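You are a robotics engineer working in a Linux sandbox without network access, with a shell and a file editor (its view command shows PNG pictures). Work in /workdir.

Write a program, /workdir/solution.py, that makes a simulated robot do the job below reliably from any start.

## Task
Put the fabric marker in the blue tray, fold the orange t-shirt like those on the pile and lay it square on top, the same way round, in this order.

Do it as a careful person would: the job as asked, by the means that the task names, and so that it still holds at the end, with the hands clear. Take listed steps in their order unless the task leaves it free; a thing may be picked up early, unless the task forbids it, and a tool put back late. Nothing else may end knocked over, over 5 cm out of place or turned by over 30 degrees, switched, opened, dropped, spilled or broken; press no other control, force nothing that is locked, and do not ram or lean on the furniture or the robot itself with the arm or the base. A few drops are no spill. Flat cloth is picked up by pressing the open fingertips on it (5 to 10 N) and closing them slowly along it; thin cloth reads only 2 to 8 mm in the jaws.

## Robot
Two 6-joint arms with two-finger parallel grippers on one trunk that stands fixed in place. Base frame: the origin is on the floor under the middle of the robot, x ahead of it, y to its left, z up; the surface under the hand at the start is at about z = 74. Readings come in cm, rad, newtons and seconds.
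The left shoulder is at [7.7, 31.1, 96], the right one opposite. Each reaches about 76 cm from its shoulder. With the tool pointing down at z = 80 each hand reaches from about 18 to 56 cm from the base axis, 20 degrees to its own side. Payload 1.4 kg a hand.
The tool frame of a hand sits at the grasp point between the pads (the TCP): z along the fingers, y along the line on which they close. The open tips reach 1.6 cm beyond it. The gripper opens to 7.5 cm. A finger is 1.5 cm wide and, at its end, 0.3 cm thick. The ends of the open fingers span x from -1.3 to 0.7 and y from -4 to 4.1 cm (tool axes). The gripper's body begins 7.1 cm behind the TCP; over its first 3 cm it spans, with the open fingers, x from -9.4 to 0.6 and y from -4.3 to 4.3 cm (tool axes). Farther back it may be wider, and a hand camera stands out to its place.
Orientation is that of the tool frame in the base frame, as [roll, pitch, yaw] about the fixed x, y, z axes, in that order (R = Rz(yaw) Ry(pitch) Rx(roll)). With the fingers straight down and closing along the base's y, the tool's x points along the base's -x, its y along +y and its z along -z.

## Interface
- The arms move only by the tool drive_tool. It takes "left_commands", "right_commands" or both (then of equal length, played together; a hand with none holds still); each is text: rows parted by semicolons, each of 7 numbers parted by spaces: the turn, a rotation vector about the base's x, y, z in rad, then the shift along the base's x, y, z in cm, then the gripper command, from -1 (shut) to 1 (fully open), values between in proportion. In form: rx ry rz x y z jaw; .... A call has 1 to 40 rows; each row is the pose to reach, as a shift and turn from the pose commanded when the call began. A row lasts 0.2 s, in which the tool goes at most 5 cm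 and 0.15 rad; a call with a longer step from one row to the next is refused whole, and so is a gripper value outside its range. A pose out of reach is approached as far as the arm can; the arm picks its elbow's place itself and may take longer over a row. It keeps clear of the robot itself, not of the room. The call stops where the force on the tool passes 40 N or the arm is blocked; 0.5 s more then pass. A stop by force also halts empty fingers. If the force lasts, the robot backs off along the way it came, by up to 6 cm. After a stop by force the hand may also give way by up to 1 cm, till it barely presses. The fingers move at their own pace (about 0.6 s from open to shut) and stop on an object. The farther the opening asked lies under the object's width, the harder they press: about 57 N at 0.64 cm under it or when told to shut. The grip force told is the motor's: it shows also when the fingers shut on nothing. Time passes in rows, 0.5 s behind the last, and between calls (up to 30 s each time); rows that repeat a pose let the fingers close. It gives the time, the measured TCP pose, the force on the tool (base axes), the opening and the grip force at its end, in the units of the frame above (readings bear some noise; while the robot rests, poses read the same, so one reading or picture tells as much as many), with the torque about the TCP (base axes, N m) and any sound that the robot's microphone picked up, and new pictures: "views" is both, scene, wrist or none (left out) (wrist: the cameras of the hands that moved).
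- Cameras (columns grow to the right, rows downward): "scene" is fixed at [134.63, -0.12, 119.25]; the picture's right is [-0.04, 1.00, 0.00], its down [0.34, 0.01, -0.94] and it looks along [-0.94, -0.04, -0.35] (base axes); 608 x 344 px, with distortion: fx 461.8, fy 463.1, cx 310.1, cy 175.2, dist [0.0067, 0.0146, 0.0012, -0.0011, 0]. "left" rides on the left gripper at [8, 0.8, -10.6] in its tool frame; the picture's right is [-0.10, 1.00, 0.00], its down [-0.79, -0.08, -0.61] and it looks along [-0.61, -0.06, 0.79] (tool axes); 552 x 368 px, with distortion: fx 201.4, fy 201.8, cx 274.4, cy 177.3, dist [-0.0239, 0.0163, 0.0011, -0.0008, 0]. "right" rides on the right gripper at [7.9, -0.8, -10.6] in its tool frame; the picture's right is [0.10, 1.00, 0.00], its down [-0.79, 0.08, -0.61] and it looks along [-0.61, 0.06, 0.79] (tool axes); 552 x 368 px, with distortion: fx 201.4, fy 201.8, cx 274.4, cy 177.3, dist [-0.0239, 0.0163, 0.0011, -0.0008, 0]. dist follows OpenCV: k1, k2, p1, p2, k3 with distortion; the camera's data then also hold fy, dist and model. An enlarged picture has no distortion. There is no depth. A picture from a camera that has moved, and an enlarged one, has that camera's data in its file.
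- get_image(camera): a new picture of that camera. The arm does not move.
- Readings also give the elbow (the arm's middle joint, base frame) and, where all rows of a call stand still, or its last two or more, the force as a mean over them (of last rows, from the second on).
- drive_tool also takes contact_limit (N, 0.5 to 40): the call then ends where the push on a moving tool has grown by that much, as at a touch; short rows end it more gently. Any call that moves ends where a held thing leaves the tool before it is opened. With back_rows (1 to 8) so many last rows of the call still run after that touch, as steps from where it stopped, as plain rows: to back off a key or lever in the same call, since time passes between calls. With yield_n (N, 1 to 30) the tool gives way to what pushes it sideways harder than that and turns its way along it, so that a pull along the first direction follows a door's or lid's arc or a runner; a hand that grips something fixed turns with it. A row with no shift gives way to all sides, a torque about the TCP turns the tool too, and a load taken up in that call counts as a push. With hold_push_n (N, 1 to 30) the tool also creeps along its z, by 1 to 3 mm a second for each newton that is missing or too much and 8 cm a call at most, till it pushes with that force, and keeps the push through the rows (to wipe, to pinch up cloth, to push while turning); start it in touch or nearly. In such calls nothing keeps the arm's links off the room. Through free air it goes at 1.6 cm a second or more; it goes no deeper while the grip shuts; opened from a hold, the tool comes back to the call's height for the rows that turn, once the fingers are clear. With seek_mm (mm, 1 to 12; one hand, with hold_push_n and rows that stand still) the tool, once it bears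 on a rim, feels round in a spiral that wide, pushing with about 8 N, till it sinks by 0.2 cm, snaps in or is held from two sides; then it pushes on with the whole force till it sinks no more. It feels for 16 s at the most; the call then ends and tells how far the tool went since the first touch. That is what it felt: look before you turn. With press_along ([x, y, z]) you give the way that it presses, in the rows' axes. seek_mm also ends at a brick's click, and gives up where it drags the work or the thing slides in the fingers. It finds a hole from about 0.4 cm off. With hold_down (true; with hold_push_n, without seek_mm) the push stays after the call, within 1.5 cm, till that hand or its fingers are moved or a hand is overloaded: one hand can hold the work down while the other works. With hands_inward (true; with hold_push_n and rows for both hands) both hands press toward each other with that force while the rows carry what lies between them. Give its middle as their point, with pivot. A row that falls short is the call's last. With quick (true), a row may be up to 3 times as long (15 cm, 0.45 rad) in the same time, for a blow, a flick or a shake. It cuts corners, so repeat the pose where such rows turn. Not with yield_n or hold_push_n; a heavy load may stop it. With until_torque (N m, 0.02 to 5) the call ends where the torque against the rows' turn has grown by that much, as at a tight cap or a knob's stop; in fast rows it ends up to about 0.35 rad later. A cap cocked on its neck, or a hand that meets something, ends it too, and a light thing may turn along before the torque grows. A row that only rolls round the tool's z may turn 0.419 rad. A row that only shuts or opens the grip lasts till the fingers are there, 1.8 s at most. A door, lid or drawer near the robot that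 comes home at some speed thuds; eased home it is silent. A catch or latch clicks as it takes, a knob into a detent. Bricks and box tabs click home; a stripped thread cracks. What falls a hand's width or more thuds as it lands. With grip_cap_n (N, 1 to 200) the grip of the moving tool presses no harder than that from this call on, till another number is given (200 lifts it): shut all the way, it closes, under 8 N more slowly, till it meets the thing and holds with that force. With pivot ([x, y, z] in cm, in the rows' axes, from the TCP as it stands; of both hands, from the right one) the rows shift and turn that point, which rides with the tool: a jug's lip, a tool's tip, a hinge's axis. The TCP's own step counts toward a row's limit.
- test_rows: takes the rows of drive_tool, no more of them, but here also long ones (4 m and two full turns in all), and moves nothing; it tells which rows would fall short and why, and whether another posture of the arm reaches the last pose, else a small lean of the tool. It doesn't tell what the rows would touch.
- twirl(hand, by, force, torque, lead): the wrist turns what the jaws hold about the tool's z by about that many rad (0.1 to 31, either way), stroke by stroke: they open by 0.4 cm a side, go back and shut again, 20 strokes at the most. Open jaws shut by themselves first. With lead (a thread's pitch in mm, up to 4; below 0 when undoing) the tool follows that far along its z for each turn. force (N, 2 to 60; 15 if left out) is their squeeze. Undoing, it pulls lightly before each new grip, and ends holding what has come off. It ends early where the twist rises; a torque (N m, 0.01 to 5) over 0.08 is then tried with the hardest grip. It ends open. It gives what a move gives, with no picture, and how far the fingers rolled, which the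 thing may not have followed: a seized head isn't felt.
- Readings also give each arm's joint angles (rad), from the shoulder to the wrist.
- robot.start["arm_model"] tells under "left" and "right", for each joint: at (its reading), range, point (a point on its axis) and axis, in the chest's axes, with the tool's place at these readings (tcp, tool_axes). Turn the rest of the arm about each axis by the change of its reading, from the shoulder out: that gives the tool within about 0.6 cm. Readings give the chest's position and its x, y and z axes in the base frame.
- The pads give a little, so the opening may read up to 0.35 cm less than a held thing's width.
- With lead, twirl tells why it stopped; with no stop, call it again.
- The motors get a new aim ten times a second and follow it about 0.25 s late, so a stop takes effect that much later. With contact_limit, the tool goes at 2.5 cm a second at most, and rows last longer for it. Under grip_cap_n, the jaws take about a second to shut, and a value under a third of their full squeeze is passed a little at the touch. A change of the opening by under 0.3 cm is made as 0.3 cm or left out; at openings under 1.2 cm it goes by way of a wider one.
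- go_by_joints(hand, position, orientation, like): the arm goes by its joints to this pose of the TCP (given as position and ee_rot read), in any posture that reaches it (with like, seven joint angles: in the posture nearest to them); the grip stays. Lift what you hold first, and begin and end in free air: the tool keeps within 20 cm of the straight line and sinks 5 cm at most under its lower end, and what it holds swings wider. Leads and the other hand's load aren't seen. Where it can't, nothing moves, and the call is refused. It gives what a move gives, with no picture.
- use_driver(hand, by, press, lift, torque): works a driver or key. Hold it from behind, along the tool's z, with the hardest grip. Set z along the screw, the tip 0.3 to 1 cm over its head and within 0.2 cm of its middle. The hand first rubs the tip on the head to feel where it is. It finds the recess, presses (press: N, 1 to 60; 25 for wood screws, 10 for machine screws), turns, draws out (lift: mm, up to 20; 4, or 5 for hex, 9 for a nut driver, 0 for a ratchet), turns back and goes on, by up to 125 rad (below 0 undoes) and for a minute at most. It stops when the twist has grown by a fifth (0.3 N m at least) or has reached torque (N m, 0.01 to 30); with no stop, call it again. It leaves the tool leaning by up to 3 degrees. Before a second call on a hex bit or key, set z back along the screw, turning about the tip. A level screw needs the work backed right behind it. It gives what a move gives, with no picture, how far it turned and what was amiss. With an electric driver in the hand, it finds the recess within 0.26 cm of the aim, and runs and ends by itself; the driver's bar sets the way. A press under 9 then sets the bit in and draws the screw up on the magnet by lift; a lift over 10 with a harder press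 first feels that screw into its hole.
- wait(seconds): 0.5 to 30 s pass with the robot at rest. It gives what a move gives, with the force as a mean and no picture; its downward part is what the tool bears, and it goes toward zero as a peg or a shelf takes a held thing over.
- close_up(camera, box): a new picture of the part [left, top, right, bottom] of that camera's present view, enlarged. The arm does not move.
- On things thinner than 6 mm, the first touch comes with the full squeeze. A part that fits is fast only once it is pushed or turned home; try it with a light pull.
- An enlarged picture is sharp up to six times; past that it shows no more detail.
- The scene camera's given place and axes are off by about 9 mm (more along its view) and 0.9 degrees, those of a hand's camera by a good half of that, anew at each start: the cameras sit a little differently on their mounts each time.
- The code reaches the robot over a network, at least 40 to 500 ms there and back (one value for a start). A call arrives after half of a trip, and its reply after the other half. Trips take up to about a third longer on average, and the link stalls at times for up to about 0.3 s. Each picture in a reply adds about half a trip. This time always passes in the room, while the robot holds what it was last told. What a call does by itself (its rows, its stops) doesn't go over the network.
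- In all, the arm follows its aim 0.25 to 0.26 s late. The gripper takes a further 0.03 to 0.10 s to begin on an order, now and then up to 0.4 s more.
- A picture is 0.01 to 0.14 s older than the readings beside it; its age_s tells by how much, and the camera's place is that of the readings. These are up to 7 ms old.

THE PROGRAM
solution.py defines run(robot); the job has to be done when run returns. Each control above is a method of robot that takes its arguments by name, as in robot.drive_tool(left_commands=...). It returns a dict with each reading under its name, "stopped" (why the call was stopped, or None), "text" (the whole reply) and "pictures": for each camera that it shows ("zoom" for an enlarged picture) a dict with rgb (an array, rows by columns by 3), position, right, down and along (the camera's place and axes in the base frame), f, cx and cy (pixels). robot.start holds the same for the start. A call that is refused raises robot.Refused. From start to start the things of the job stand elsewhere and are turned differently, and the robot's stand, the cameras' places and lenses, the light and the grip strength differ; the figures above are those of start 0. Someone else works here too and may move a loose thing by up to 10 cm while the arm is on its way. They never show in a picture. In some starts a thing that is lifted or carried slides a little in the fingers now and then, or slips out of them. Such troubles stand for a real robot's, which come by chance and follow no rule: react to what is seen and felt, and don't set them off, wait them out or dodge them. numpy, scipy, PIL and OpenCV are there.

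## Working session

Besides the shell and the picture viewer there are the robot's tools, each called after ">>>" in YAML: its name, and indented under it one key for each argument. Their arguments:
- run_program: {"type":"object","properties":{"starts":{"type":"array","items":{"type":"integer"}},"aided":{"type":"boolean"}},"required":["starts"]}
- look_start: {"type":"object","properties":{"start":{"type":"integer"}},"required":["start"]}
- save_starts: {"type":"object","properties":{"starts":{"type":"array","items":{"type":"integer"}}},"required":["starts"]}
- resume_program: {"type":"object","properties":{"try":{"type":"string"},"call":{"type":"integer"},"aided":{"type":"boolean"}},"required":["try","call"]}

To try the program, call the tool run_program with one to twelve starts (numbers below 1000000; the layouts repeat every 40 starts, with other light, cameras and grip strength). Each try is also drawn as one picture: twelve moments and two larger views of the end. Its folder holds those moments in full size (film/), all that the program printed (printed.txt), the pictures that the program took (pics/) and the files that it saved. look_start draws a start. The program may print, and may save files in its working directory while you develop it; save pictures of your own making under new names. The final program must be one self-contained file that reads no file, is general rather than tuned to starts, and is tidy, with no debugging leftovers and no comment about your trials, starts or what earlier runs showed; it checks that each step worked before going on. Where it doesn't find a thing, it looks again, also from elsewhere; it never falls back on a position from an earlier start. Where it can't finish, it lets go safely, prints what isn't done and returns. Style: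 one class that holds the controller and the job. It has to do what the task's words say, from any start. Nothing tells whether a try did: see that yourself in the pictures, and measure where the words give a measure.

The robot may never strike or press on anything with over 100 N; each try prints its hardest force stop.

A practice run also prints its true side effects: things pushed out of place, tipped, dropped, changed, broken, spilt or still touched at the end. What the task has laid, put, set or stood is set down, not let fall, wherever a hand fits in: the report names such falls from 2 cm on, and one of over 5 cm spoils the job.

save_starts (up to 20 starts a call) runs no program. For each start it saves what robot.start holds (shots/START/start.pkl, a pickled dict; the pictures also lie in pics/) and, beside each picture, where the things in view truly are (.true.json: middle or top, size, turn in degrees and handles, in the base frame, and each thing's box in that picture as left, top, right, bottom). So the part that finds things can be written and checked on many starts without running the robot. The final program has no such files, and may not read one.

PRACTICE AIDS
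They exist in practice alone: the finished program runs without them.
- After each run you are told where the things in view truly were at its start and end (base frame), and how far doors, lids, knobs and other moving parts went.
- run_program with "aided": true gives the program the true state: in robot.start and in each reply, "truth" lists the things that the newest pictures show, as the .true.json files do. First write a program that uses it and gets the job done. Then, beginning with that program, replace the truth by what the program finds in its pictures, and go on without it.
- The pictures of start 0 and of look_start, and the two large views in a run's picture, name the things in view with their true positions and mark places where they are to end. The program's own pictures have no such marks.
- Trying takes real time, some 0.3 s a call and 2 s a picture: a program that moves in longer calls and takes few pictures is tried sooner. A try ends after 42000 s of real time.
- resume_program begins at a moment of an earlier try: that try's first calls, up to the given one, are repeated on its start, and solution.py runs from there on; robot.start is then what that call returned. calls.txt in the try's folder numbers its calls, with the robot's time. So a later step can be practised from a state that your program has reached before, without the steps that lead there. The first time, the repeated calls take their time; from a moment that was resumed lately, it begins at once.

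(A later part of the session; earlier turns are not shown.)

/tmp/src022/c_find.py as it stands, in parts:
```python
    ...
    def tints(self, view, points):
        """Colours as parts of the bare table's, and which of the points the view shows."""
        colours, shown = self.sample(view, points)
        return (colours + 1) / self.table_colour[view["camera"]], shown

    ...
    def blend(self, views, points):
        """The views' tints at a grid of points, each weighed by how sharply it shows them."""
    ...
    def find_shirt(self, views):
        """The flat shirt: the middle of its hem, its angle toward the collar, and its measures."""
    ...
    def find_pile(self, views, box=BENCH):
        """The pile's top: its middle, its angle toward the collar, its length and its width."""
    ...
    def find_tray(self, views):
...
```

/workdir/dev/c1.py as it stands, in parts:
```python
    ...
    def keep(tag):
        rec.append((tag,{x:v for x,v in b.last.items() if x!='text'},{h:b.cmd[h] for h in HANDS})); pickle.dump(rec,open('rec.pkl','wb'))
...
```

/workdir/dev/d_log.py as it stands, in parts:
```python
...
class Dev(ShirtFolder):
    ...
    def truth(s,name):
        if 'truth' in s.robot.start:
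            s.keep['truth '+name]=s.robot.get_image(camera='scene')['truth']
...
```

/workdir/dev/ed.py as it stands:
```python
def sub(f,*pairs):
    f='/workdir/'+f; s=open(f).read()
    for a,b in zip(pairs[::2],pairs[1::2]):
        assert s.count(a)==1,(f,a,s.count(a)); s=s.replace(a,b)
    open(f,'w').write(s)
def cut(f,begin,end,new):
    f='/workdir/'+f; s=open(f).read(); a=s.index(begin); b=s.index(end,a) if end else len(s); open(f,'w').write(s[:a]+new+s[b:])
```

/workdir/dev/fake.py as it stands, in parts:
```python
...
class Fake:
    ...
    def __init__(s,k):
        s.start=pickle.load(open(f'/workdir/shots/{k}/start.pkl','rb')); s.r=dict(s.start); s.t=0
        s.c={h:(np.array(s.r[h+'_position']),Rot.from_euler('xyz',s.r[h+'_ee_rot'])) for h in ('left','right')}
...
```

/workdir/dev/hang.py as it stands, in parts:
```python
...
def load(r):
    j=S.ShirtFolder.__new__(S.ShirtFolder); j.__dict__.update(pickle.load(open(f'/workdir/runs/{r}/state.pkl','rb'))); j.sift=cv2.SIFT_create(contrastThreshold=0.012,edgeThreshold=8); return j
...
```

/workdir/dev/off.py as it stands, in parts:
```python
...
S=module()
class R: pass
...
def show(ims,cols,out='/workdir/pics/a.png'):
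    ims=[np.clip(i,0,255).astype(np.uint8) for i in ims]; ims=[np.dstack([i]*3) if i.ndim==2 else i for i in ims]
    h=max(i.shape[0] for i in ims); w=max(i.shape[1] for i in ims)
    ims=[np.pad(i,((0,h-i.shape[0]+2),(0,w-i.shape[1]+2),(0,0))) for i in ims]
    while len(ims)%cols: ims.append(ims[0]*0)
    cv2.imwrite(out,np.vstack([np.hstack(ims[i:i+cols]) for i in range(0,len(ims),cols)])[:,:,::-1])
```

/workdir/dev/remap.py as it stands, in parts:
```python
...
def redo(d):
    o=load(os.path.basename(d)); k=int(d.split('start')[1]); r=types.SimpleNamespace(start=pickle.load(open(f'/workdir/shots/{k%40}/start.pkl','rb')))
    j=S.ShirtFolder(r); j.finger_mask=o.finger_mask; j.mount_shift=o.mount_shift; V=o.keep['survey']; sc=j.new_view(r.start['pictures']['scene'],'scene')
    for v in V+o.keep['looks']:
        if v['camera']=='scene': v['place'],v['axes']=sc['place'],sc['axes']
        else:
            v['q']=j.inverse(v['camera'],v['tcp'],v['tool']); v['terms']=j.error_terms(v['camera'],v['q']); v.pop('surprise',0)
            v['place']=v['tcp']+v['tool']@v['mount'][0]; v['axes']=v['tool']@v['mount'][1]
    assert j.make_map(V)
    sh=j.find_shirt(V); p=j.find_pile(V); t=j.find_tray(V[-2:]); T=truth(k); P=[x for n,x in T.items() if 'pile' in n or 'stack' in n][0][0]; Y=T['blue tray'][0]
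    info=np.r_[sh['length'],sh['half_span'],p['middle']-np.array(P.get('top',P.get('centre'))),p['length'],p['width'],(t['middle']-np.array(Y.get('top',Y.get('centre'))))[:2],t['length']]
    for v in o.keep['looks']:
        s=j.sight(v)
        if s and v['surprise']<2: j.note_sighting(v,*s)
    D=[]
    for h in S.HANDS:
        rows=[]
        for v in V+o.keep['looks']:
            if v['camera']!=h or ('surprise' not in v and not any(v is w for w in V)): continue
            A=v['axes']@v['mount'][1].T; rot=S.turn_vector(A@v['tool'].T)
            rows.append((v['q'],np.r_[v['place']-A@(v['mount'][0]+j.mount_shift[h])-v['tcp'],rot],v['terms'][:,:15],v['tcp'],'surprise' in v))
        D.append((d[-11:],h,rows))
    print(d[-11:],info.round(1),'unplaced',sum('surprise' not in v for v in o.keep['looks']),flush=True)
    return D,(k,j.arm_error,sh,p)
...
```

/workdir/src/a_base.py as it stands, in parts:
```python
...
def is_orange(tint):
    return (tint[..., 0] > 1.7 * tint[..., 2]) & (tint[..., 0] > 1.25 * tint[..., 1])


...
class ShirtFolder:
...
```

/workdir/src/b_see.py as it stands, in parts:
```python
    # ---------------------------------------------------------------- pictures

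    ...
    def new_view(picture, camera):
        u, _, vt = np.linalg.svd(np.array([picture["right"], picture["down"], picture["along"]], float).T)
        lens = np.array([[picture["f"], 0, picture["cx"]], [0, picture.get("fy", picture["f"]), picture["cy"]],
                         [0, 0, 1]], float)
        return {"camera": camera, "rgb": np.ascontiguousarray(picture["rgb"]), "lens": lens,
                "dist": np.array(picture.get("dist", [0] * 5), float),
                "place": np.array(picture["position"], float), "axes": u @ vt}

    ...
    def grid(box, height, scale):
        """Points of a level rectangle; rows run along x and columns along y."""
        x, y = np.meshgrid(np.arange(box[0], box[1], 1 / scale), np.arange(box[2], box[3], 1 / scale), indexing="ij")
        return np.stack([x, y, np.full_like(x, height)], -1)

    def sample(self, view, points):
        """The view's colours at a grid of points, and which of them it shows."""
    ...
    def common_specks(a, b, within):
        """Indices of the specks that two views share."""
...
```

```bash
cd /workdir/dev; python3 - <<'E'
from ed import *
sub('dev/remap.py',"sh=j.find_shirt(V); p=j.find_pile(V); t=j.find_tray(V[-2:]); T=truth(k); P=[x for n,x in T.items() if 'pile' in n or 'stack' in n][0][0];","sh=j.shirt=j.find_shirt(V); p=j.find_pile(V); t=j.find_tray(V[-2:]); T=truth(k); P=T['folded orange t-shirt'][0];")
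E
export OMP_NUM_THREADS=1 OPENBLAS_NUM_THREADS=1; time python3 remap.py && python3 sag5.py | tail -36
```

```text
020_start22 [44.1 25.6 -0.9 -0.4  0.4 21.9 18.  -0.6 -0.3 20. ] unplaced 0
020_start21 [43.9 25.5 -0.7 -0.5  0.4 22.1 17.8 -0.3 -0.5 19.7] unplaced 0
020_start23 [44.2 25.7 -1.1 -0.1  0.4 21.9 18.5 -0.7 -0.2 19.3] unplaced 0
020_start26 [43.9 25.6 -0.3  0.2  0.4 21.7 17.9 -0.1  0.2 20. ] unplaced 1
020_start27 [44.2 25.7 -0.7 -0.3  0.5 22.1 18.6 -0.2 -0.4 19.7] unplaced 1
020_start28 [44.  25.3 -1.1 -0.6  0.4 21.6 18.  -1.  -0.6 18.7] unplaced 1
020_start29 [44.3 25.6 -0.9 -0.6  0.5 21.7 18.2 -0.5 -0.8 19.5] unplaced 2
020_start30 [43.8 25.5  0.3 -0.3  0.4 21.6 18.1  0.7 -0.3 18.5] unplaced 0
020_start31 [43.9 25.5  0.4 -0.1  0.4 21.6 18.   0.5 -0.1 19.1] unplaced 1
020_start32 [43.9 25.5 -0.2 -0.2  0.4 21.6 18.  -0.  -0.4 20.1] unplaced 0
020_start33 [44.  25.4 -0.5 -0.1  0.4 21.9 18.2 -0.2 -0.1 19.9] unplaced 0
020_start36 [44.2 25.6 -1.4  0.1  0.4 21.8 17.8 -1.3  0.2 19.4] unplaced 0
/021_start0 [43.9 25.5  0.2 -0.1  0.4 21.7 18.4  0.4 -0.2 19.9] unplaced 0
/021_start1 [44.  25.5 -0.6  0.3  0.4 21.5 17.8 -0.5  0.7 18.9] unplaced 0
/021_start2 [44.  25.5 -1.2 -0.1  0.4 21.7 18.  -1.1 -0.  18.6] unplaced 0
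021_start34 [44.3 25.7 -1.4 -0.2  0.4 21.8 18.4 -1.1 -0.3 19.3] unplaced 0
/021_start3 [43.8 25.4  0.4  0.1  0.4 21.5 18.   0.5 -0.2 19.2] unplaced 0
021_start35 [43.8 25.6 -0.9 -0.5  0.5 22.2 18.2  0.2 -0.  19.1] unplaced 1
021_start37 [43.9 25.5 -0.4 -0.3  0.4 21.7 18.1 -0.2 -0.2 18.8] unplaced 0
/021_start4 [44.  25.5 -0.5 -0.4  0.4 21.9 18.  -0.2 -0.6 19.9] unplaced 0
/021_start5 [43.9 25.5 -0.   0.1  0.4 21.7 18.6  0.1  0.1 19.3] unplaced 0
/021_start6 [44.1 25.5 -1.3 -0.3  0.4 21.9 18.4 -1.2 -0.6 19.5] unplaced 0
/021_start7 [44.2 25.6 -2.  -0.5  0.5 22.3 18.2 -1.4 -0.5 19.6] unplaced 3
/021_start8 [44.  25.5 -1.  -0.2  0.4 21.9 18.  -0.7 -0.4 19.2] unplaced 0
022_start10 [44.  25.6 -1.1 -0.1  0.4 21.4 18.4 -0.4 -0.5 18.7] unplaced 0
022_start11 [43.8 25.5 -0.5 -0.1  0.5 21.4 18.3  0.1  0.1 18.5] unplaced 0
022_start13 [44.2 25.6 -1.9 -0.2  0.4 21.9 18.  -1.4  0.3 20. ] unplaced 0
022_start12 [44.1 25.6 -0.8  0.1  0.4 21.9 17.9 -0.4  0.1 19.7] unplaced 0
022_start14 [43.8 25.4 -0.5  0.5  0.4 21.6 17.9 -0.3  0.5 20. ] unplaced 2
022_start15 [44.1 25.5  0.6 -0.1  0.5 21.7 18.5  1.4 -0.3 19.1] unplaced 0
022_start16 [42.5 25.3 -0.   0.   0.  22.  17.8 -0.   0.  18.8] unplaced 1
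022_start17 [44.3 25.6 -1.7 -0.2  0.5 21.5 18.1 -1.4 -0.4 19.3] unplaced 0
022_start18 [44.  25.6 -1.4  0.2  0.4 21.8 18.1 -1.1  0.1 19.3] unplaced 0
022_start19 [43.8 25.5 -0.7 -0.4  0.4 21.6 18.6 -0.5 -0.3 18.4] unplaced 0
022_start20 [44.2 25.6 -1.  -0.5  0.4 21.8 18.5 -0.9 -0.7 19.5] unplaced 0
/022_start9 [44.2 25.6  0.6 -0.2  0.4 21.7 18.5  0.8 -0.1 19.5] unplaced 1
['g1', 'g3', 'g4', 'ty', 'g2'] [ 0.22  0.6   0.61 -1.46  0.05] 1747  +ld 5770
['g1', 'g3', 'g4', 'ty', 'tx'] [ 0.23  0.64  0.61 -1.49  0.09] 1738  +ld 5761
['g1', 'g3', 'g4', 'ty', 'txs'] [ 0.22  0.64  0.61 -1.45  0.01] 1748  +ld 5771
['g1', 'g3', 'g4', 'ty', 'bx'] [ 0.24  0.65  0.63 -1.56 -0.03] 1745  +ld 5767
['g1', 'g3', 'g4', 'ty', 'by'] [ 0.2   0.65  0.61 -1.59  0.04] 1743  +ld 5766
['g1', 'g3', 'g4', 'ty', 'q0'] [ 0.22  0.65  0.64 -1.41 -0.28] 1669  +ld 5691
['g1', 'g3', 'g4', 'ty', 'o0'] [ 0.23  0.64  0.61 -1.46 -0.09] 1748  +ld 5770
['g1', 'g3', 'g4', 'ty', 'o1'] [ 0.22  0.65  0.61 -1.47  0.12] 1747  +ld 5770
['g1', 'g3', 'g4', 'ty', 'o2'] [ 0.23  0.64  0.6  -1.46  0.54] 1735  +ld 5758
['g1', 'g3', 'g4', 'ty', 'o3'] [ 0.23  0.64  0.61 -1.46  0.8 ] 1747  +ld 5769
['g1', 'g3', 'g4', 'ty', 'o4'] [ 0.23  0.64  0.61 -1.46  0.15] 1748  +ld 5771
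['g1', 'g3', 'g4', 'ty', 'o5'] [ 0.23  0.64  0.61 -1.46 -0.61] 1747  +ld 5770
['g1', 'g3', 'g4', 'ty', 's0'] [ 0.23  0.64  0.61 -1.46  0.02] 1748  +ld 5771
['g1', 'g3', 'g4', 'ty', 'ss0'] [ 0.23  0.64  0.61 -1.46  0.06] 1748  +ld 5771
['g1', 'g3', 'g4', 'ty', 's1'] [ 0.23  0.64  0.61 -1.46  0.  ] 1748  +ld 5771
['g1', 'g3', 'g4', 'ty', 'ss1'] [ 0.23  0.64  0.61 -1.46  0.07] 1748  +ld 5770
['g1', 'g3', 'g4', 'ty', 's2'] [ 0.23  0.64  0.61 -1.46 -0.05] 1748  +ld 5770
['g1', 'g3', 'g4', 'ty', 'ss2'] [ 0.23  0.64  0.61 -1.46  0.02] 1748  +ld 5771
{'tx': 0.3} ['g1', 'g3', 'g4', 'ty'] [ 0.23  0.64  0.61 -1.47] 1649  +ld 5746
{'ty': 0.3} ['g1', 'g3', 'g4', 'ty'] [ 0.23  0.64  0.61 -1.45] 1675  +ld 5744
{'tx': 0.3, 'ty': 0.3} ['g1', 'g3', 'g4', 'ty'] [ 0.22  0.64  0.61 -1.47] 1597  +ld 5738
{'tx': 0.6, 'ty': 0.6} ['g1', 'g3', 'g4', 'ty'] [ 0.22  0.64  0.61 -1.46] 1541  +ld 5819
{'g1': 0.05} ['g1', 'g3', 'g4', 'ty'] [ 0.23  0.64  0.61 -1.46] 1735  +ld 5781
['g1', 'g3', 'g4', 'ty'] [ 0.22  0.64  0.61 -1.47] 1597  +ld 5738
rms [0.18 0.11 0.09] [0.18 0.17 0.17]
    0 25 L 36 [-0.03  0.02 -0.03] [0.06 0.06 0.06]
    0 25 R 64 [-0.02 -0.01  0.03] [0.05 0.05 0.05]
    25 35 L 48 [-0.04  0.   -0.03] [0.1  0.06 0.04]
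    25 35 R 81 [ 0.05 -0.03 -0.02] [0.07 0.08 0.06]
    35 45 L 20 [-0.07  0.03  0.01] [0.07 0.05 0.05]
    35 45 R 2 [ 0.01  0.03 -0.01] [0.04 0.04 0.02]
    45 55 L 10 [-0.13 -0.05 -0.08] [0.09 0.08 0.06]
    45 55 R 74 [-0.01 -0.09 -0.01] [0.11 0.1  0.12]
    55 90 L 36 [-0.21  0.01 -0.04] [0.48 0.19 0.09]
    55 90 R 24 [-0.02 -0.06 -0.02] [0.15 0.14 0.17]
real	4m17.539s
user	7m31.703s
sys	0m41.768s
```

```bash
cd /workdir/dev; grep -h "> shirt\|> pile\|> tray" ../runs/022_start16/out.txt | head -3; python3 - <<'E'
from hang import *
from off import truth
import glob,os
o=[]
for d in sorted(glob.glob('/workdir/runs/02[012]*')):
    j=load(os.path.basename(d)); k=int(d.split('start')[1]); P=truth(k)['folded orange t-shirt'][0]; o.append(j.pile['middle']-P['centre'])
print(np.mean(o,0),np.std(o,0)); print(truth(16)['folded orange t-shirt'][0]['centre'])
E
python3 - <<'E'
import sys; sys.path.insert(0,'/workdir/dev')
from remap import *
import off
d='/workdir/runs/022_start16'
o=load('022_start16'); V=o.keep['survey']
ims=[]
t,sh=o.blend(V,o.grid(S.BENCH,74.2,4.)); ims.append(t*150)
off.show(ims+[v['rgb'] for v in V[:3]],2)
E
```

```text
  > shirt {'hem': [21.25, -0.74, 74.23], 'angle': 0.06, 'length': 42.52, 'half_span': 25.46}
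  > pile {'middle': [30.91, -35.14, 79.2], 'angle': 0.11, 'length': 22.15, 'width': 17.74}
  > tray {'middle': [58.38, -38.25, 74.4], 'angle': 1.57, 'length': 18.75, 'width': 8.5}
[-0.81 -0.22  0.42] [0.68 0.26 0.09]
[31.0, -35.1, 79.2]
```

View /workdir/pics/a.png

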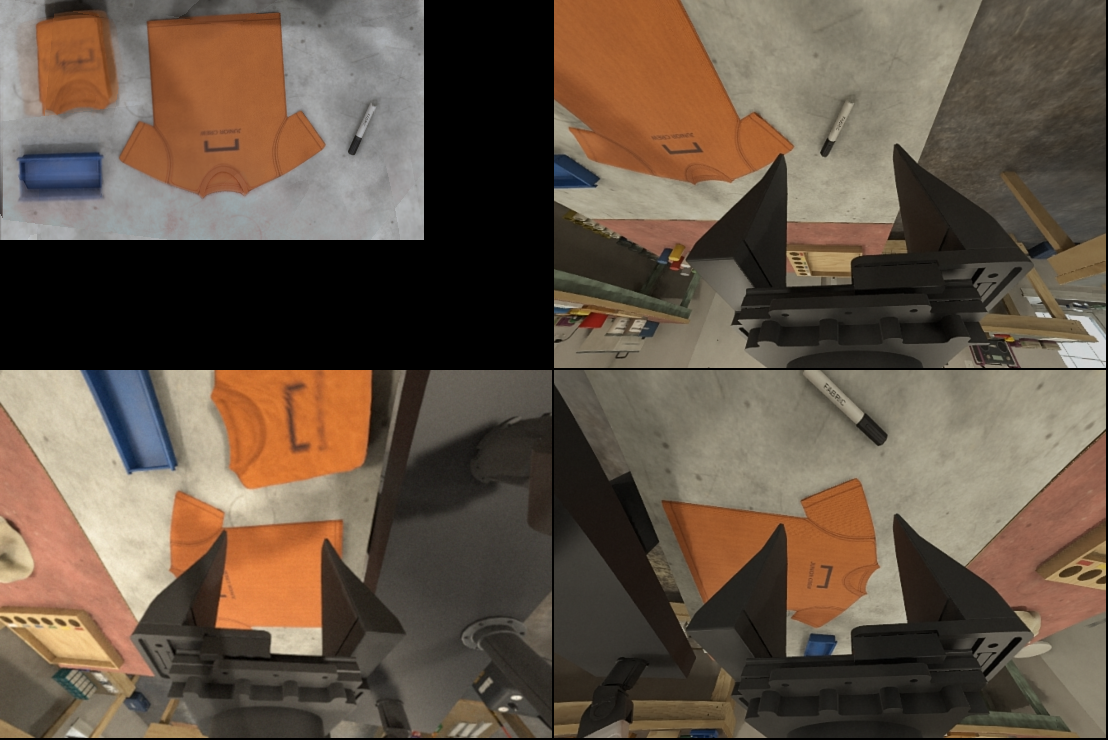

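```bash
cd /workdir/dev; python3 - <<'E'
from hang import *
import off
o=load('022_start16'); V=o.keep['survey']
ims=[]
G=o.grid(S.BENCH,74.22,3.)
for v in V:
    t,sh=o.tints(v,G); im=np.clip(t*150,0,255)*sh[...,None]; m=(S.is_orange(t)&sh).astype(np.uint8); im=im.astype(np.uint8).copy()
    cv2.drawContours(im,cv2.findContours(m,cv2.RETR_LIST,cv2.CHAIN_APPROX_NONE)[0],-1,(0,255,0),1); ims.append(im)
im=np.zeros_like(ims[0]); p=((o.shirt['points'][:,:2]-[16,-54])*3).round().astype(int); im[p[:,0],p[:,1]]=200
off.show(ims+[im],4)
E
```

```text
(no output)
```

View /workdir/pics/a.png

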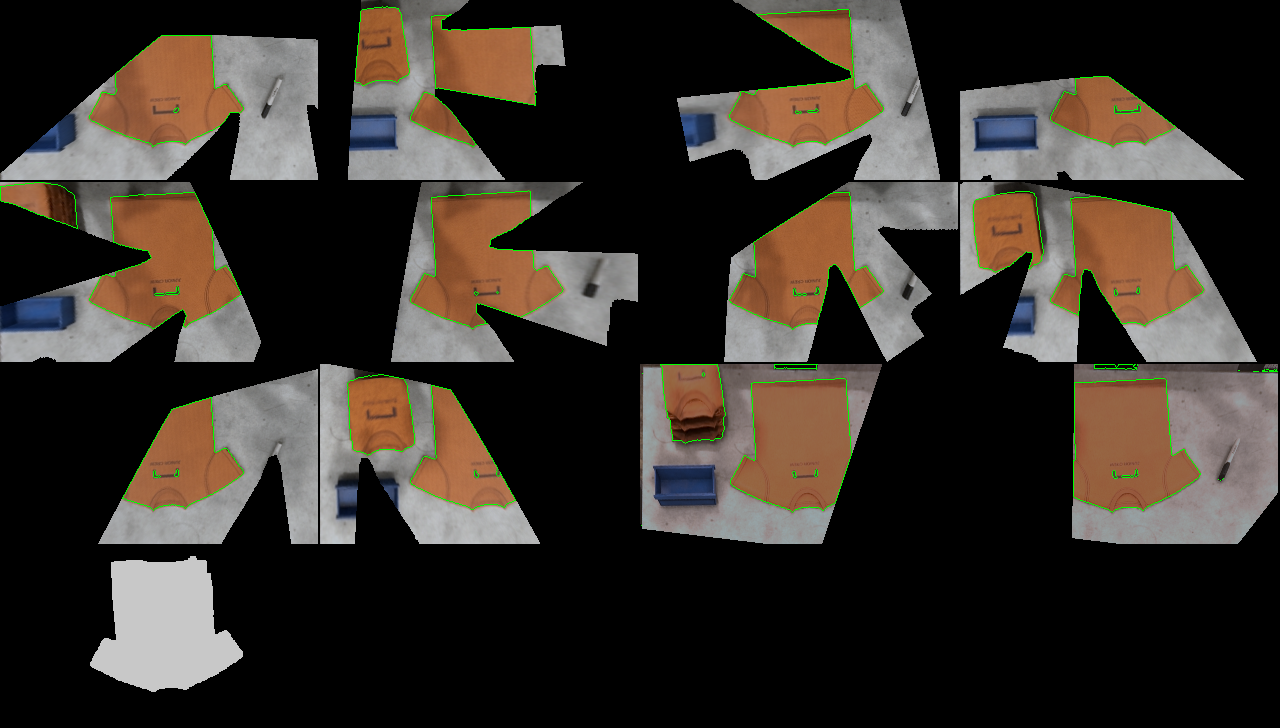

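```bash
cd /workdir/dev; cat > links.py <<'E'
from hang import *
import glob,os,off
for d in sorted(glob.glob('/workdir/runs/02[012]*')):
    o=load(os.path.basename(d)); V=o.keep['survey']; out=[]
    for s in V[-2:]:
        n=[len(o.common_specks(s,v,1.0)[0]) for v in V[:-2]]; out.append((0 if s['specks'] is None else len(s['specks']['xy']),sum(n)))
    print(d[-11:],out,o.table_colour['scene'],[sum(len(o.common_specks(s,v,1.0)[0]) for v in V if v is not s) for s in V[:-2]])
o=load('022_start16'); off.show([v['rgb'] for v in o.keep['survey'][-2:]],1)
E
python3 links.py
```

```text
020_start21 [(868, 356), (791, 459)] [164. 152. 137.] [259, 228, 244, 220, 61, 153, 282, 193, 269, 225]
020_start22 [(695, 414), (920, 763)] [202. 188. 161.] [402, 283, 444, 361, 131, 212, 347, 339, 488, 314]
020_start23 [(565, 401), (906, 898)] [168. 163. 147.] [575, 359, 485, 423, 209, 310, 511, 305, 598, 317]
020_start26 [(676, 353), (828, 450)] [195. 189. 175.] [257, 313, 298, 301, 46, 190, 266, 260, 262, 251]
020_start27 [(562, 114), (692, 385)] [167. 151. 130.] [262, 102, 244, 112, 50, 34, 243, 75, 303, 127]
020_start28 [(599, 154), (1101, 567)] [218. 202. 175.] [360, 148, 303, 167, 72, 75, 293, 97, 364, 98]
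020_start29 [(587, 132), (705, 445)] [171. 151. 129.] [390, 90, 327, 117, 85, 0, 320, 83, 366, 70]
020_start30 [(656, 388), (969, 536)] [151. 146. 132.] [339, 332, 342, 356, 171, 205, 453, 255, 407, 213]
020_start31 [(640, 505), (1012, 920)] [189. 180. 160.] [555, 657, 495, 466, 199, 364, 559, 433, 581, 368]
020_start32 [(504, 302), (676, 402)] [169. 169. 156.] [288, 325, 346, 406, 44, 281, 269, 373, 257, 366]
020_start33 [(547, 271), (974, 617)] [202. 196. 177.] [356, 295, 388, 314, 124, 245, 365, 243, 418, 209]
020_start36 [(660, 367), (843, 708)] [171. 165. 151.] [629, 282, 633, 362, 256, 209, 513, 242, 634, 309]
/021_start0 [(633, 450), (854, 721)] [181. 179. 164.] [490, 497, 409, 481, 225, 346, 440, 428, 462, 400]
/021_start1 [(700, 525), (733, 702)] [188. 182. 170.] [427, 321, 465, 302, 158, 247, 392, 262, 425, 315]
/021_start2 [(644, 426), (1125, 878)] [169. 159. 144.] [437, 280, 329, 324, 213, 213, 377, 239, 467, 248]
/021_start3 [(973, 736), (1117, 874)] [175. 161. 142.] [406, 499, 503, 462, 140, 394, 497, 366, 337, 335]
021_start34 [(601, 317), (616, 514)] [175. 166. 148.] [513, 284, 432, 288, 226, 285, 478, 232, 397, 176]
021_start35 [(962, 526), (669, 344)] [155. 136. 114.] [220, 397, 296, 310, 0, 175, 297, 250, 295, 192]
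021_start37 [(479, 251), (860, 668)] [179. 174. 158.] [471, 246, 499, 241, 197, 207, 517, 202, 442, 183]
/021_start4 [(627, 416), (636, 341)] [178. 162. 141.] [172, 354, 192, 222, 47, 205, 193, 240, 192, 289]
/021_start5 [(544, 461), (950, 895)] [157. 152. 131.] [678, 573, 547, 573, 311, 409, 686, 447, 661, 314]
/021_start6 [(636, 438), (976, 567)] [171. 159. 139.] [296, 481, 282, 412, 82, 373, 315, 355, 316, 241]
/021_start7 [(570, 151), (759, 573)] [185. 175. 154.] [362, 99, 301, 112, 47, 51, 193, 118, 356, 102]
/021_start8 [(827, 429), (975, 727)] [183. 178. 169.] [466, 220, 418, 284, 122, 244, 491, 161, 539, 209]
022_start10 [(643, 512), (1152, 1236)] [176. 156. 136.] [637, 467, 675, 438, 290, 385, 664, 296, 753, 306]
022_start11 [(571, 577), (531, 667)] [159. 153. 144.] [592, 349, 491, 414, 266, 291, 655, 230, 571, 243]
022_start12 [(638, 547), (894, 918)] [212. 202. 179.] [638, 220, 562, 233, 178, 206, 599, 217, 718, 234]
022_start13 [(692, 390), (898, 753)] [187. 181. 159.] [422, 181, 357, 208, 131, 42, 315, 168, 433, 181]
022_start14 [(642, 228), (898, 733)] [154. 153. 143.] [519, 112, 462, 128, 164, 95, 486, 101, 539, 113]
022_start15 [(669, 451), (1064, 700)] [186. 175. 161.] [513, 467, 662, 559, 361, 370, 651, 350, 469, 367]
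022_start16 [(73, 0), (24, 0)] [255. 207. 155.] [405, 215, 357, 187, 131, 148, 291, 135, 349, 155]
022_start17 [(639, 429), (1078, 862)] [193. 179. 159.] [667, 363, 458, 322, 238, 201, 469, 257, 613, 273]
022_start18 [(494, 284), (647, 528)] [160. 153. 137.] [378, 347, 347, 393, 127, 343, 392, 344, 398, 329]
022_start19 [(755, 534), (1228, 982)] [167. 157. 140.] [394, 392, 355, 521, 171, 339, 441, 334, 495, 320]
022_start20 [(593, 314), (964, 724)] [174. 161. 139.] [495, 279, 383, 270, 160, 261, 407, 231, 623, 123]
/022_start9 [(560, 300), (790, 752)] [183. 171. 153.] [578, 339, 556, 274, 113, 213, 483, 193, 592, 203]
```

View /workdir/pics/a.png

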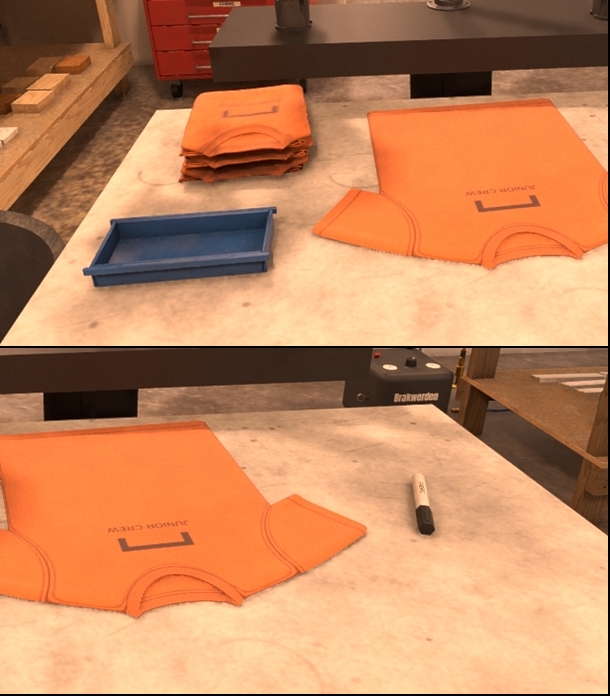

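>>> save_starts:
  starts: [1000,1001,1002,1003,1004,1005,1006,1007,1008,1009,1010,1011,1012,1013,1014,1015,1016,1017,1018,1019]

```text
shots/1000: start.pkl, pics/000_scene.true.json, pics/000_right.true.json, pics/000_left.true.json
shots/1001: start.pkl, pics/000_scene.true.json, pics/000_right.true.json, pics/000_left.true.json
shots/1002: start.pkl, pics/000_scene.true.json, pics/000_right.true.json, pics/000_left.true.json
shots/1003: start.pkl, pics/000_scene.true.json, pics/000_right.true.json, pics/000_left.true.json
shots/1004: start.pkl, pics/000_scene.true.json, pics/000_right.true.json, pics/000_left.true.json
shots/1005: start.pkl, pics/000_scene.true.json, pics/000_right.true.json, pics/000_left.true.json
shots/1006: start.pkl, pics/000_scene.true.json, pics/000_right.true.json, pics/000_left.true.json
shots/1007: start.pkl, pics/000_scene.true.json, pics/000_right.true.json, pics/000_left.true.json
shots/1008: start.pkl, pics/000_scene.true.json, pics/000_right.true.json, pics/000_left.true.json
shots/1009: start.pkl, pics/000_scene.true.json, pics/000_right.true.json, pics/000_left.true.json
shots/1010: start.pkl, pics/000_scene.true.json, pics/000_right.true.json, pics/000_left.true.json
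shots/1011: start.pkl, pics/000_scene.true.json, pics/000_right.true.json, pics/000_left.true.json
shots/1012: start.pkl, pics/000_scene.true.json, pics/000_right.true.json, pics/000_left.true.json
shots/1013: start.pkl, pics/000_scene.true.json, pics/000_right.true.json, pics/000_left.true.json
shots/1014: start.pkl, pics/000_scene.true.json, pics/000_right.true.json, pics/000_left.true.json
shots/1015: start.pkl, pics/000_scene.true.json, pics/000_right.true.json, pics/000_left.true.json
shots/1016: start.pkl, pics/000_scene.true.json, pics/000_right.true.json, pics/000_left.true.json
shots/1017: start.pkl, pics/000_scene.true.json, pics/000_right.true.json, pics/000_left.true.json
shots/1018: start.pkl, pics/000_scene.true.json, pics/000_right.true.json, pics/000_left.true.json
shots/1019: start.pkl, pics/000_scene.true.json, pics/000_right.true.json, pics/000_left.true.json
```

>>> save_starts:
  starts: [1020,1021,1022,1023,1024,1025,1026,1027,1028,1029,1030,1031,1032,1033,1034,1035,1036,1037,1038,1039]

```text
shots/1020: start.pkl, pics/000_scene.true.json, pics/000_right.true.json, pics/000_left.true.json
shots/1021: start.pkl, pics/000_scene.true.json, pics/000_right.true.json, pics/000_left.true.json
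shots/1022: start.pkl, pics/000_scene.true.json, pics/000_right.true.json, pics/000_left.true.json
shots/1023: start.pkl, pics/000_scene.true.json, pics/000_right.true.json, pics/000_left.true.json
shots/1024: start.pkl, pics/000_scene.true.json, pics/000_right.true.json, pics/000_left.true.json
shots/1025: start.pkl, pics/000_scene.true.json, pics/000_right.true.json, pics/000_left.true.json
shots/1026: start.pkl, pics/000_scene.true.json, pics/000_right.true.json, pics/000_left.true.json
shots/1027: start.pkl, pics/000_scene.true.json, pics/000_right.true.json, pics/000_left.true.json
shots/1028: start.pkl, pics/000_scene.true.json, pics/000_right.true.json, pics/000_left.true.json
shots/1029: start.pkl, pics/000_scene.true.json, pics/000_right.true.json, pics/000_left.true.json
shots/1030: start.pkl, pics/000_scene.true.json, pics/000_right.true.json, pics/000_left.true.json
shots/1031: start.pkl, pics/000_scene.true.json, pics/000_right.true.json, pics/000_left.true.json
shots/1032: start.pkl, pics/000_scene.true.json, pics/000_right.true.json, pics/000_left.true.json
shots/1033: start.pkl, pics/000_scene.true.json, pics/000_right.true.json, pics/000_left.true.json
shots/1034: start.pkl, pics/000_scene.true.json, pics/000_right.true.json, pics/000_left.true.json
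shots/1035: start.pkl, pics/000_scene.true.json, pics/000_right.true.json, pics/000_left.true.json
shots/1036: start.pkl, pics/000_scene.true.json, pics/000_right.true.json, pics/000_left.true.json
shots/1037: start.pkl, pics/000_scene.true.json, pics/000_right.true.json, pics/000_left.true.json
shots/1038: start.pkl, pics/000_scene.true.json, pics/000_right.true.json, pics/000_left.true.json
shots/1039: start.pkl, pics/000_scene.true.json, pics/000_right.true.json, pics/000_left.true.json
```

>>> save_starts:
  starts: [1040,1041,1042,1043,1044,1045,1046,1047,1048,1049,1050,1051,1052,1053,1054,1055,1056,1057,1058,1059]

```text
shots/1040: start.pkl, pics/000_scene.true.json, pics/000_right.true.json, pics/000_left.true.json
shots/1041: start.pkl, pics/000_scene.true.json, pics/000_right.true.json, pics/000_left.true.json
shots/1042: start.pkl, pics/000_scene.true.json, pics/000_right.true.json, pics/000_left.true.json
shots/1043: start.pkl, pics/000_scene.true.json, pics/000_right.true.json, pics/000_left.true.json
shots/1044: start.pkl, pics/000_scene.true.json, pics/000_right.true.json, pics/000_left.true.json
shots/1045: start.pkl, pics/000_scene.true.json, pics/000_right.true.json, pics/000_left.true.json
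shots/1046: start.pkl, pics/000_scene.true.json, pics/000_right.true.json, pics/000_left.true.json
shots/1047: start.pkl, pics/000_scene.true.json, pics/000_right.true.json, pics/000_left.true.json
shots/1048: start.pkl, pics/000_scene.true.json, pics/000_right.true.json, pics/000_left.true.json
shots/1049: start.pkl, pics/000_scene.true.json, pics/000_right.true.json, pics/000_left.true.json
shots/1050: start.pkl, pics/000_scene.true.json, pics/000_right.true.json, pics/000_left.true.json
shots/1051: start.pkl, pics/000_scene.true.json, pics/000_right.true.json, pics/000_left.true.json
shots/1052: start.pkl, pics/000_scene.true.json, pics/000_right.true.json, pics/000_left.true.json
shots/1053: start.pkl, pics/000_scene.true.json, pics/000_right.true.json, pics/000_left.true.json
shots/1054: start.pkl, pics/000_scene.true.json, pics/000_right.true.json, pics/000_left.true.json
shots/1055: start.pkl, pics/000_scene.true.json, pics/000_right.true.json, pics/000_left.true.json
shots/1056: start.pkl, pics/000_scene.true.json, pics/000_right.true.json, pics/000_left.true.json
shots/1057: start.pkl, pics/000_scene.true.json, pics/000_right.true.json, pics/000_left.true.json
shots/1058: start.pkl, pics/000_scene.true.json, pics/000_right.true.json, pics/000_left.true.json
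shots/1059: start.pkl, pics/000_scene.true.json, pics/000_right.true.json, pics/000_left.true.json
```

```bash
cd /workdir/dev; cat > cast.py <<'E'
from off import *
rows=[]; ims={}
for k in list(range(40))+list(range(1000,1060)):
    r=R(); r.start=pickle.load(open(f'/workdir/shots/{k}/start.pkl','rb')); j=S.ShirtFolder(r)
    for c in('scene','left','right'):
        v=j.new_view(r.start['pictures'][c],c); col,sh=j.sample(v,j.grid(S.BENCH,74,2.)); p=col[sh]; m=p.min(1); t=np.median(p[m>=np.percentile(m,88)],0)
        g=v['rgb'].astype(np.float32).mean(2); noise=np.median(abs(g-cv2.medianBlur(g,3))); 
        rows.append((k,c,t,t[0]/t[2],t[1]/np.sqrt(t[0]*t[2]),t.mean(),np.percentile(abs(cv2.Laplacian(cv2.GaussianBlur(g,(0,0),.7),cv2.CV_32F)),99)/t.mean(),np.mean(abs(g-cv2.medianBlur(g,3)))/t.mean())); ims[k,c]=cv2.resize(v['rgb'],(330,210),interpolation=cv2.INTER_AREA)
sel=[]
for i,n in((3,'R/B'),(4,'G'),(5,'level'),(6,'sharp'),(7,'noise')):
    s=sorted(rows,key=lambda r:r[i]); print(n,np.percentile([r[i] for r in rows],[0,2,10,50,90,98,100]).round(3),[(r[0],r[1],r[2].tolist()) for r in s[:2]+s[-3:]]); sel+=s[:2]+s[-2:]
show([cv2.putText(ims[r[0],r[1]].copy(),'%d %s'%r[:2],(4,14),0,.5,(255,255,0),1) for r in sel[:16]],4)
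E
python3 cast.py
```

```text
R/B [0.72 1.01 1.08 1.16 1.24 1.3  1.58] [(1007, 'left', [152.0, 198.0, 212.0]), (38, 'scene', [174.0, 205.0, 207.0]), (1042, 'left', [192.0, 170.0, 144.0]), (35, 'scene', [192.0, 170.0, 143.0]), (16, 'scene', [255.0, 215.0, 161.0])]
G [0.99 1.01 1.01 1.03 1.05 1.06 1.1 ] [(1021, 'scene', [239.0, 207.0, 183.0]), (10, 'right', [181.0, 159.0, 140.0]), (1044, 'right', [255.0, 251.0, 219.0]), (38, 'scene', [174.0, 205.0, 207.0]), (1007, 'left', [152.0, 198.0, 212.0])]
level [140.33 154.25 167.83 190.33 216.7  238.67 255.  ] [(1013, 'left', [158.0, 140.0, 123.0]), (29, 'left', [160.0, 145.0, 127.0]), (1022, 'scene', [254.0, 254.0, 238.0]), (1000, 'right', [255.0, 255.0, 255.0]), (1016, 'scene', [255.0, 255.0, 255.0])]
sharp [0.08 0.09 0.11 0.16 0.21 0.28 0.33] [(1023, 'left', [200.0, 193.0, 179.0]), (1018, 'left', [193.0, 178.0, 161.0]), (1054, 'scene', [199.0, 190.0, 171.0]), (1004, 'scene', [180.0, 173.0, 164.0]), (1036, 'scene', [198.0, 185.0, 165.0])]
noise [0.   0.   0.   0.01 0.01 0.01 0.01] [(29, 'right', [205.0, 193.0, 172.0]), (1023, 'left', [200.0, 193.0, 179.0]), (1054, 'scene', [199.0, 190.0, 171.0]), (1015, 'scene', [181.0, 166.0, 143.0]), (1004, 'scene', [180.0, 173.0, 164.0])]
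```

View /workdir/pics/a.png

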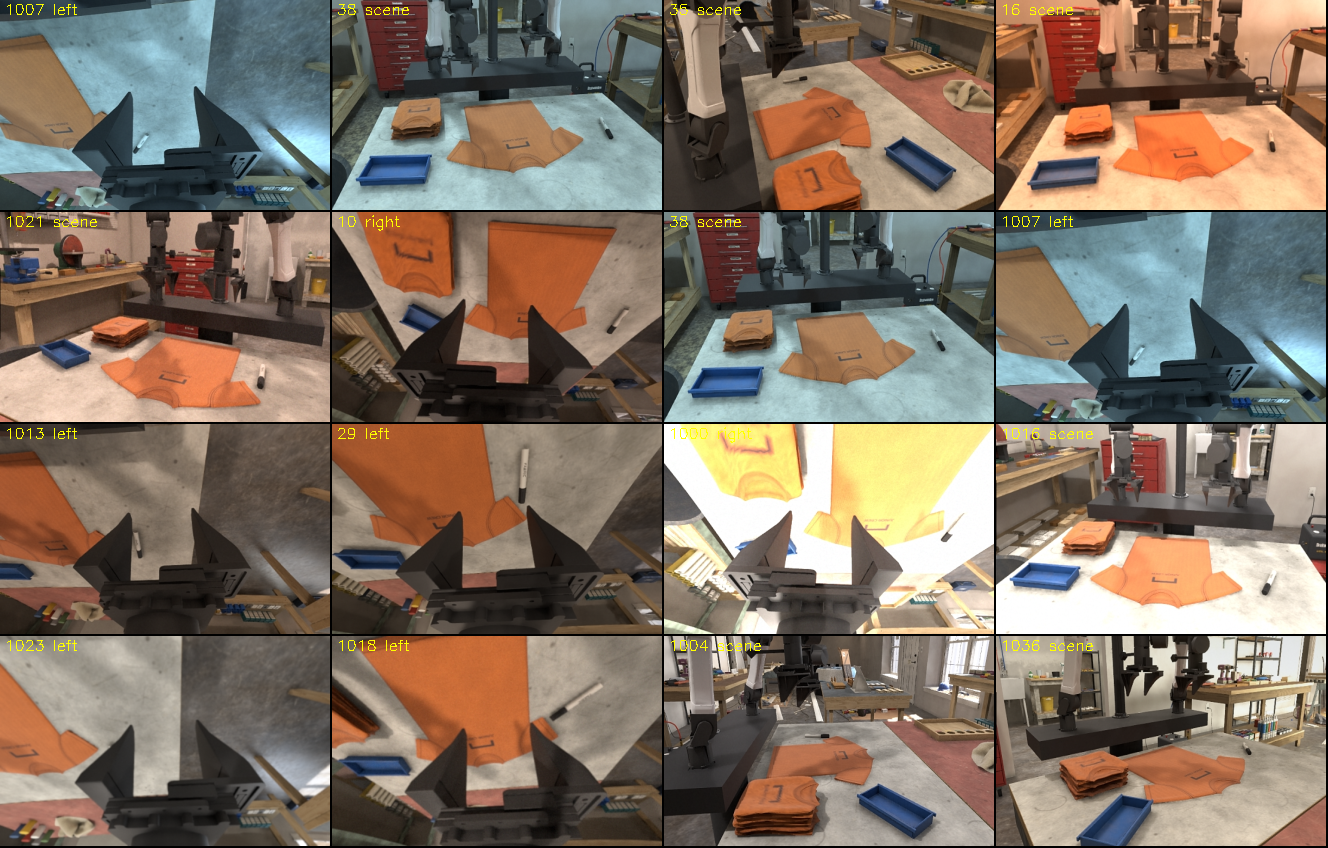

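```bash
cd /workdir/dev; cat >> cast.py <<'E'
s=sorted(rows,key=lambda r:-r[2][2]); print([(r[0],r[1],r[2].tolist()) for r in s[:12]])
o=[]
for k,c in((1000,'right'),(1016,'scene'),(1022,'scene')):
    p=pickle.load(open(f'/workdir/shots/{k}/start.pkl','rb'))['pictures'][c]['rgb']; o+=[p,np.clip((p[...,2].astype(float)-175)*3.2,0,255)]
show(o,2)
E
python3 cast.py | tail -1
```

```text
[(1000, 'right', [255.0, 255.0, 255.0]), (1016, 'scene', [255.0, 255.0, 255.0]), (1022, 'scene', [254.0, 254.0, 238.0]), (37, 'left', [236.0, 245.0, 235.0]), (1044, 'left', [255.0, 255.0, 234.0]), (1033, 'right', [240.0, 241.0, 232.0]), (1059, 'left', [234.0, 238.0, 230.0]), (11, 'right', [249.0, 240.0, 227.0]), (1033, 'scene', [235.0, 232.0, 224.0]), (1, 'right', [246.0, 237.0, 223.0]), (1044, 'right', [255.0, 251.0, 219.0]), (12, 'scene', [250.0, 240.0, 214.0])]
```

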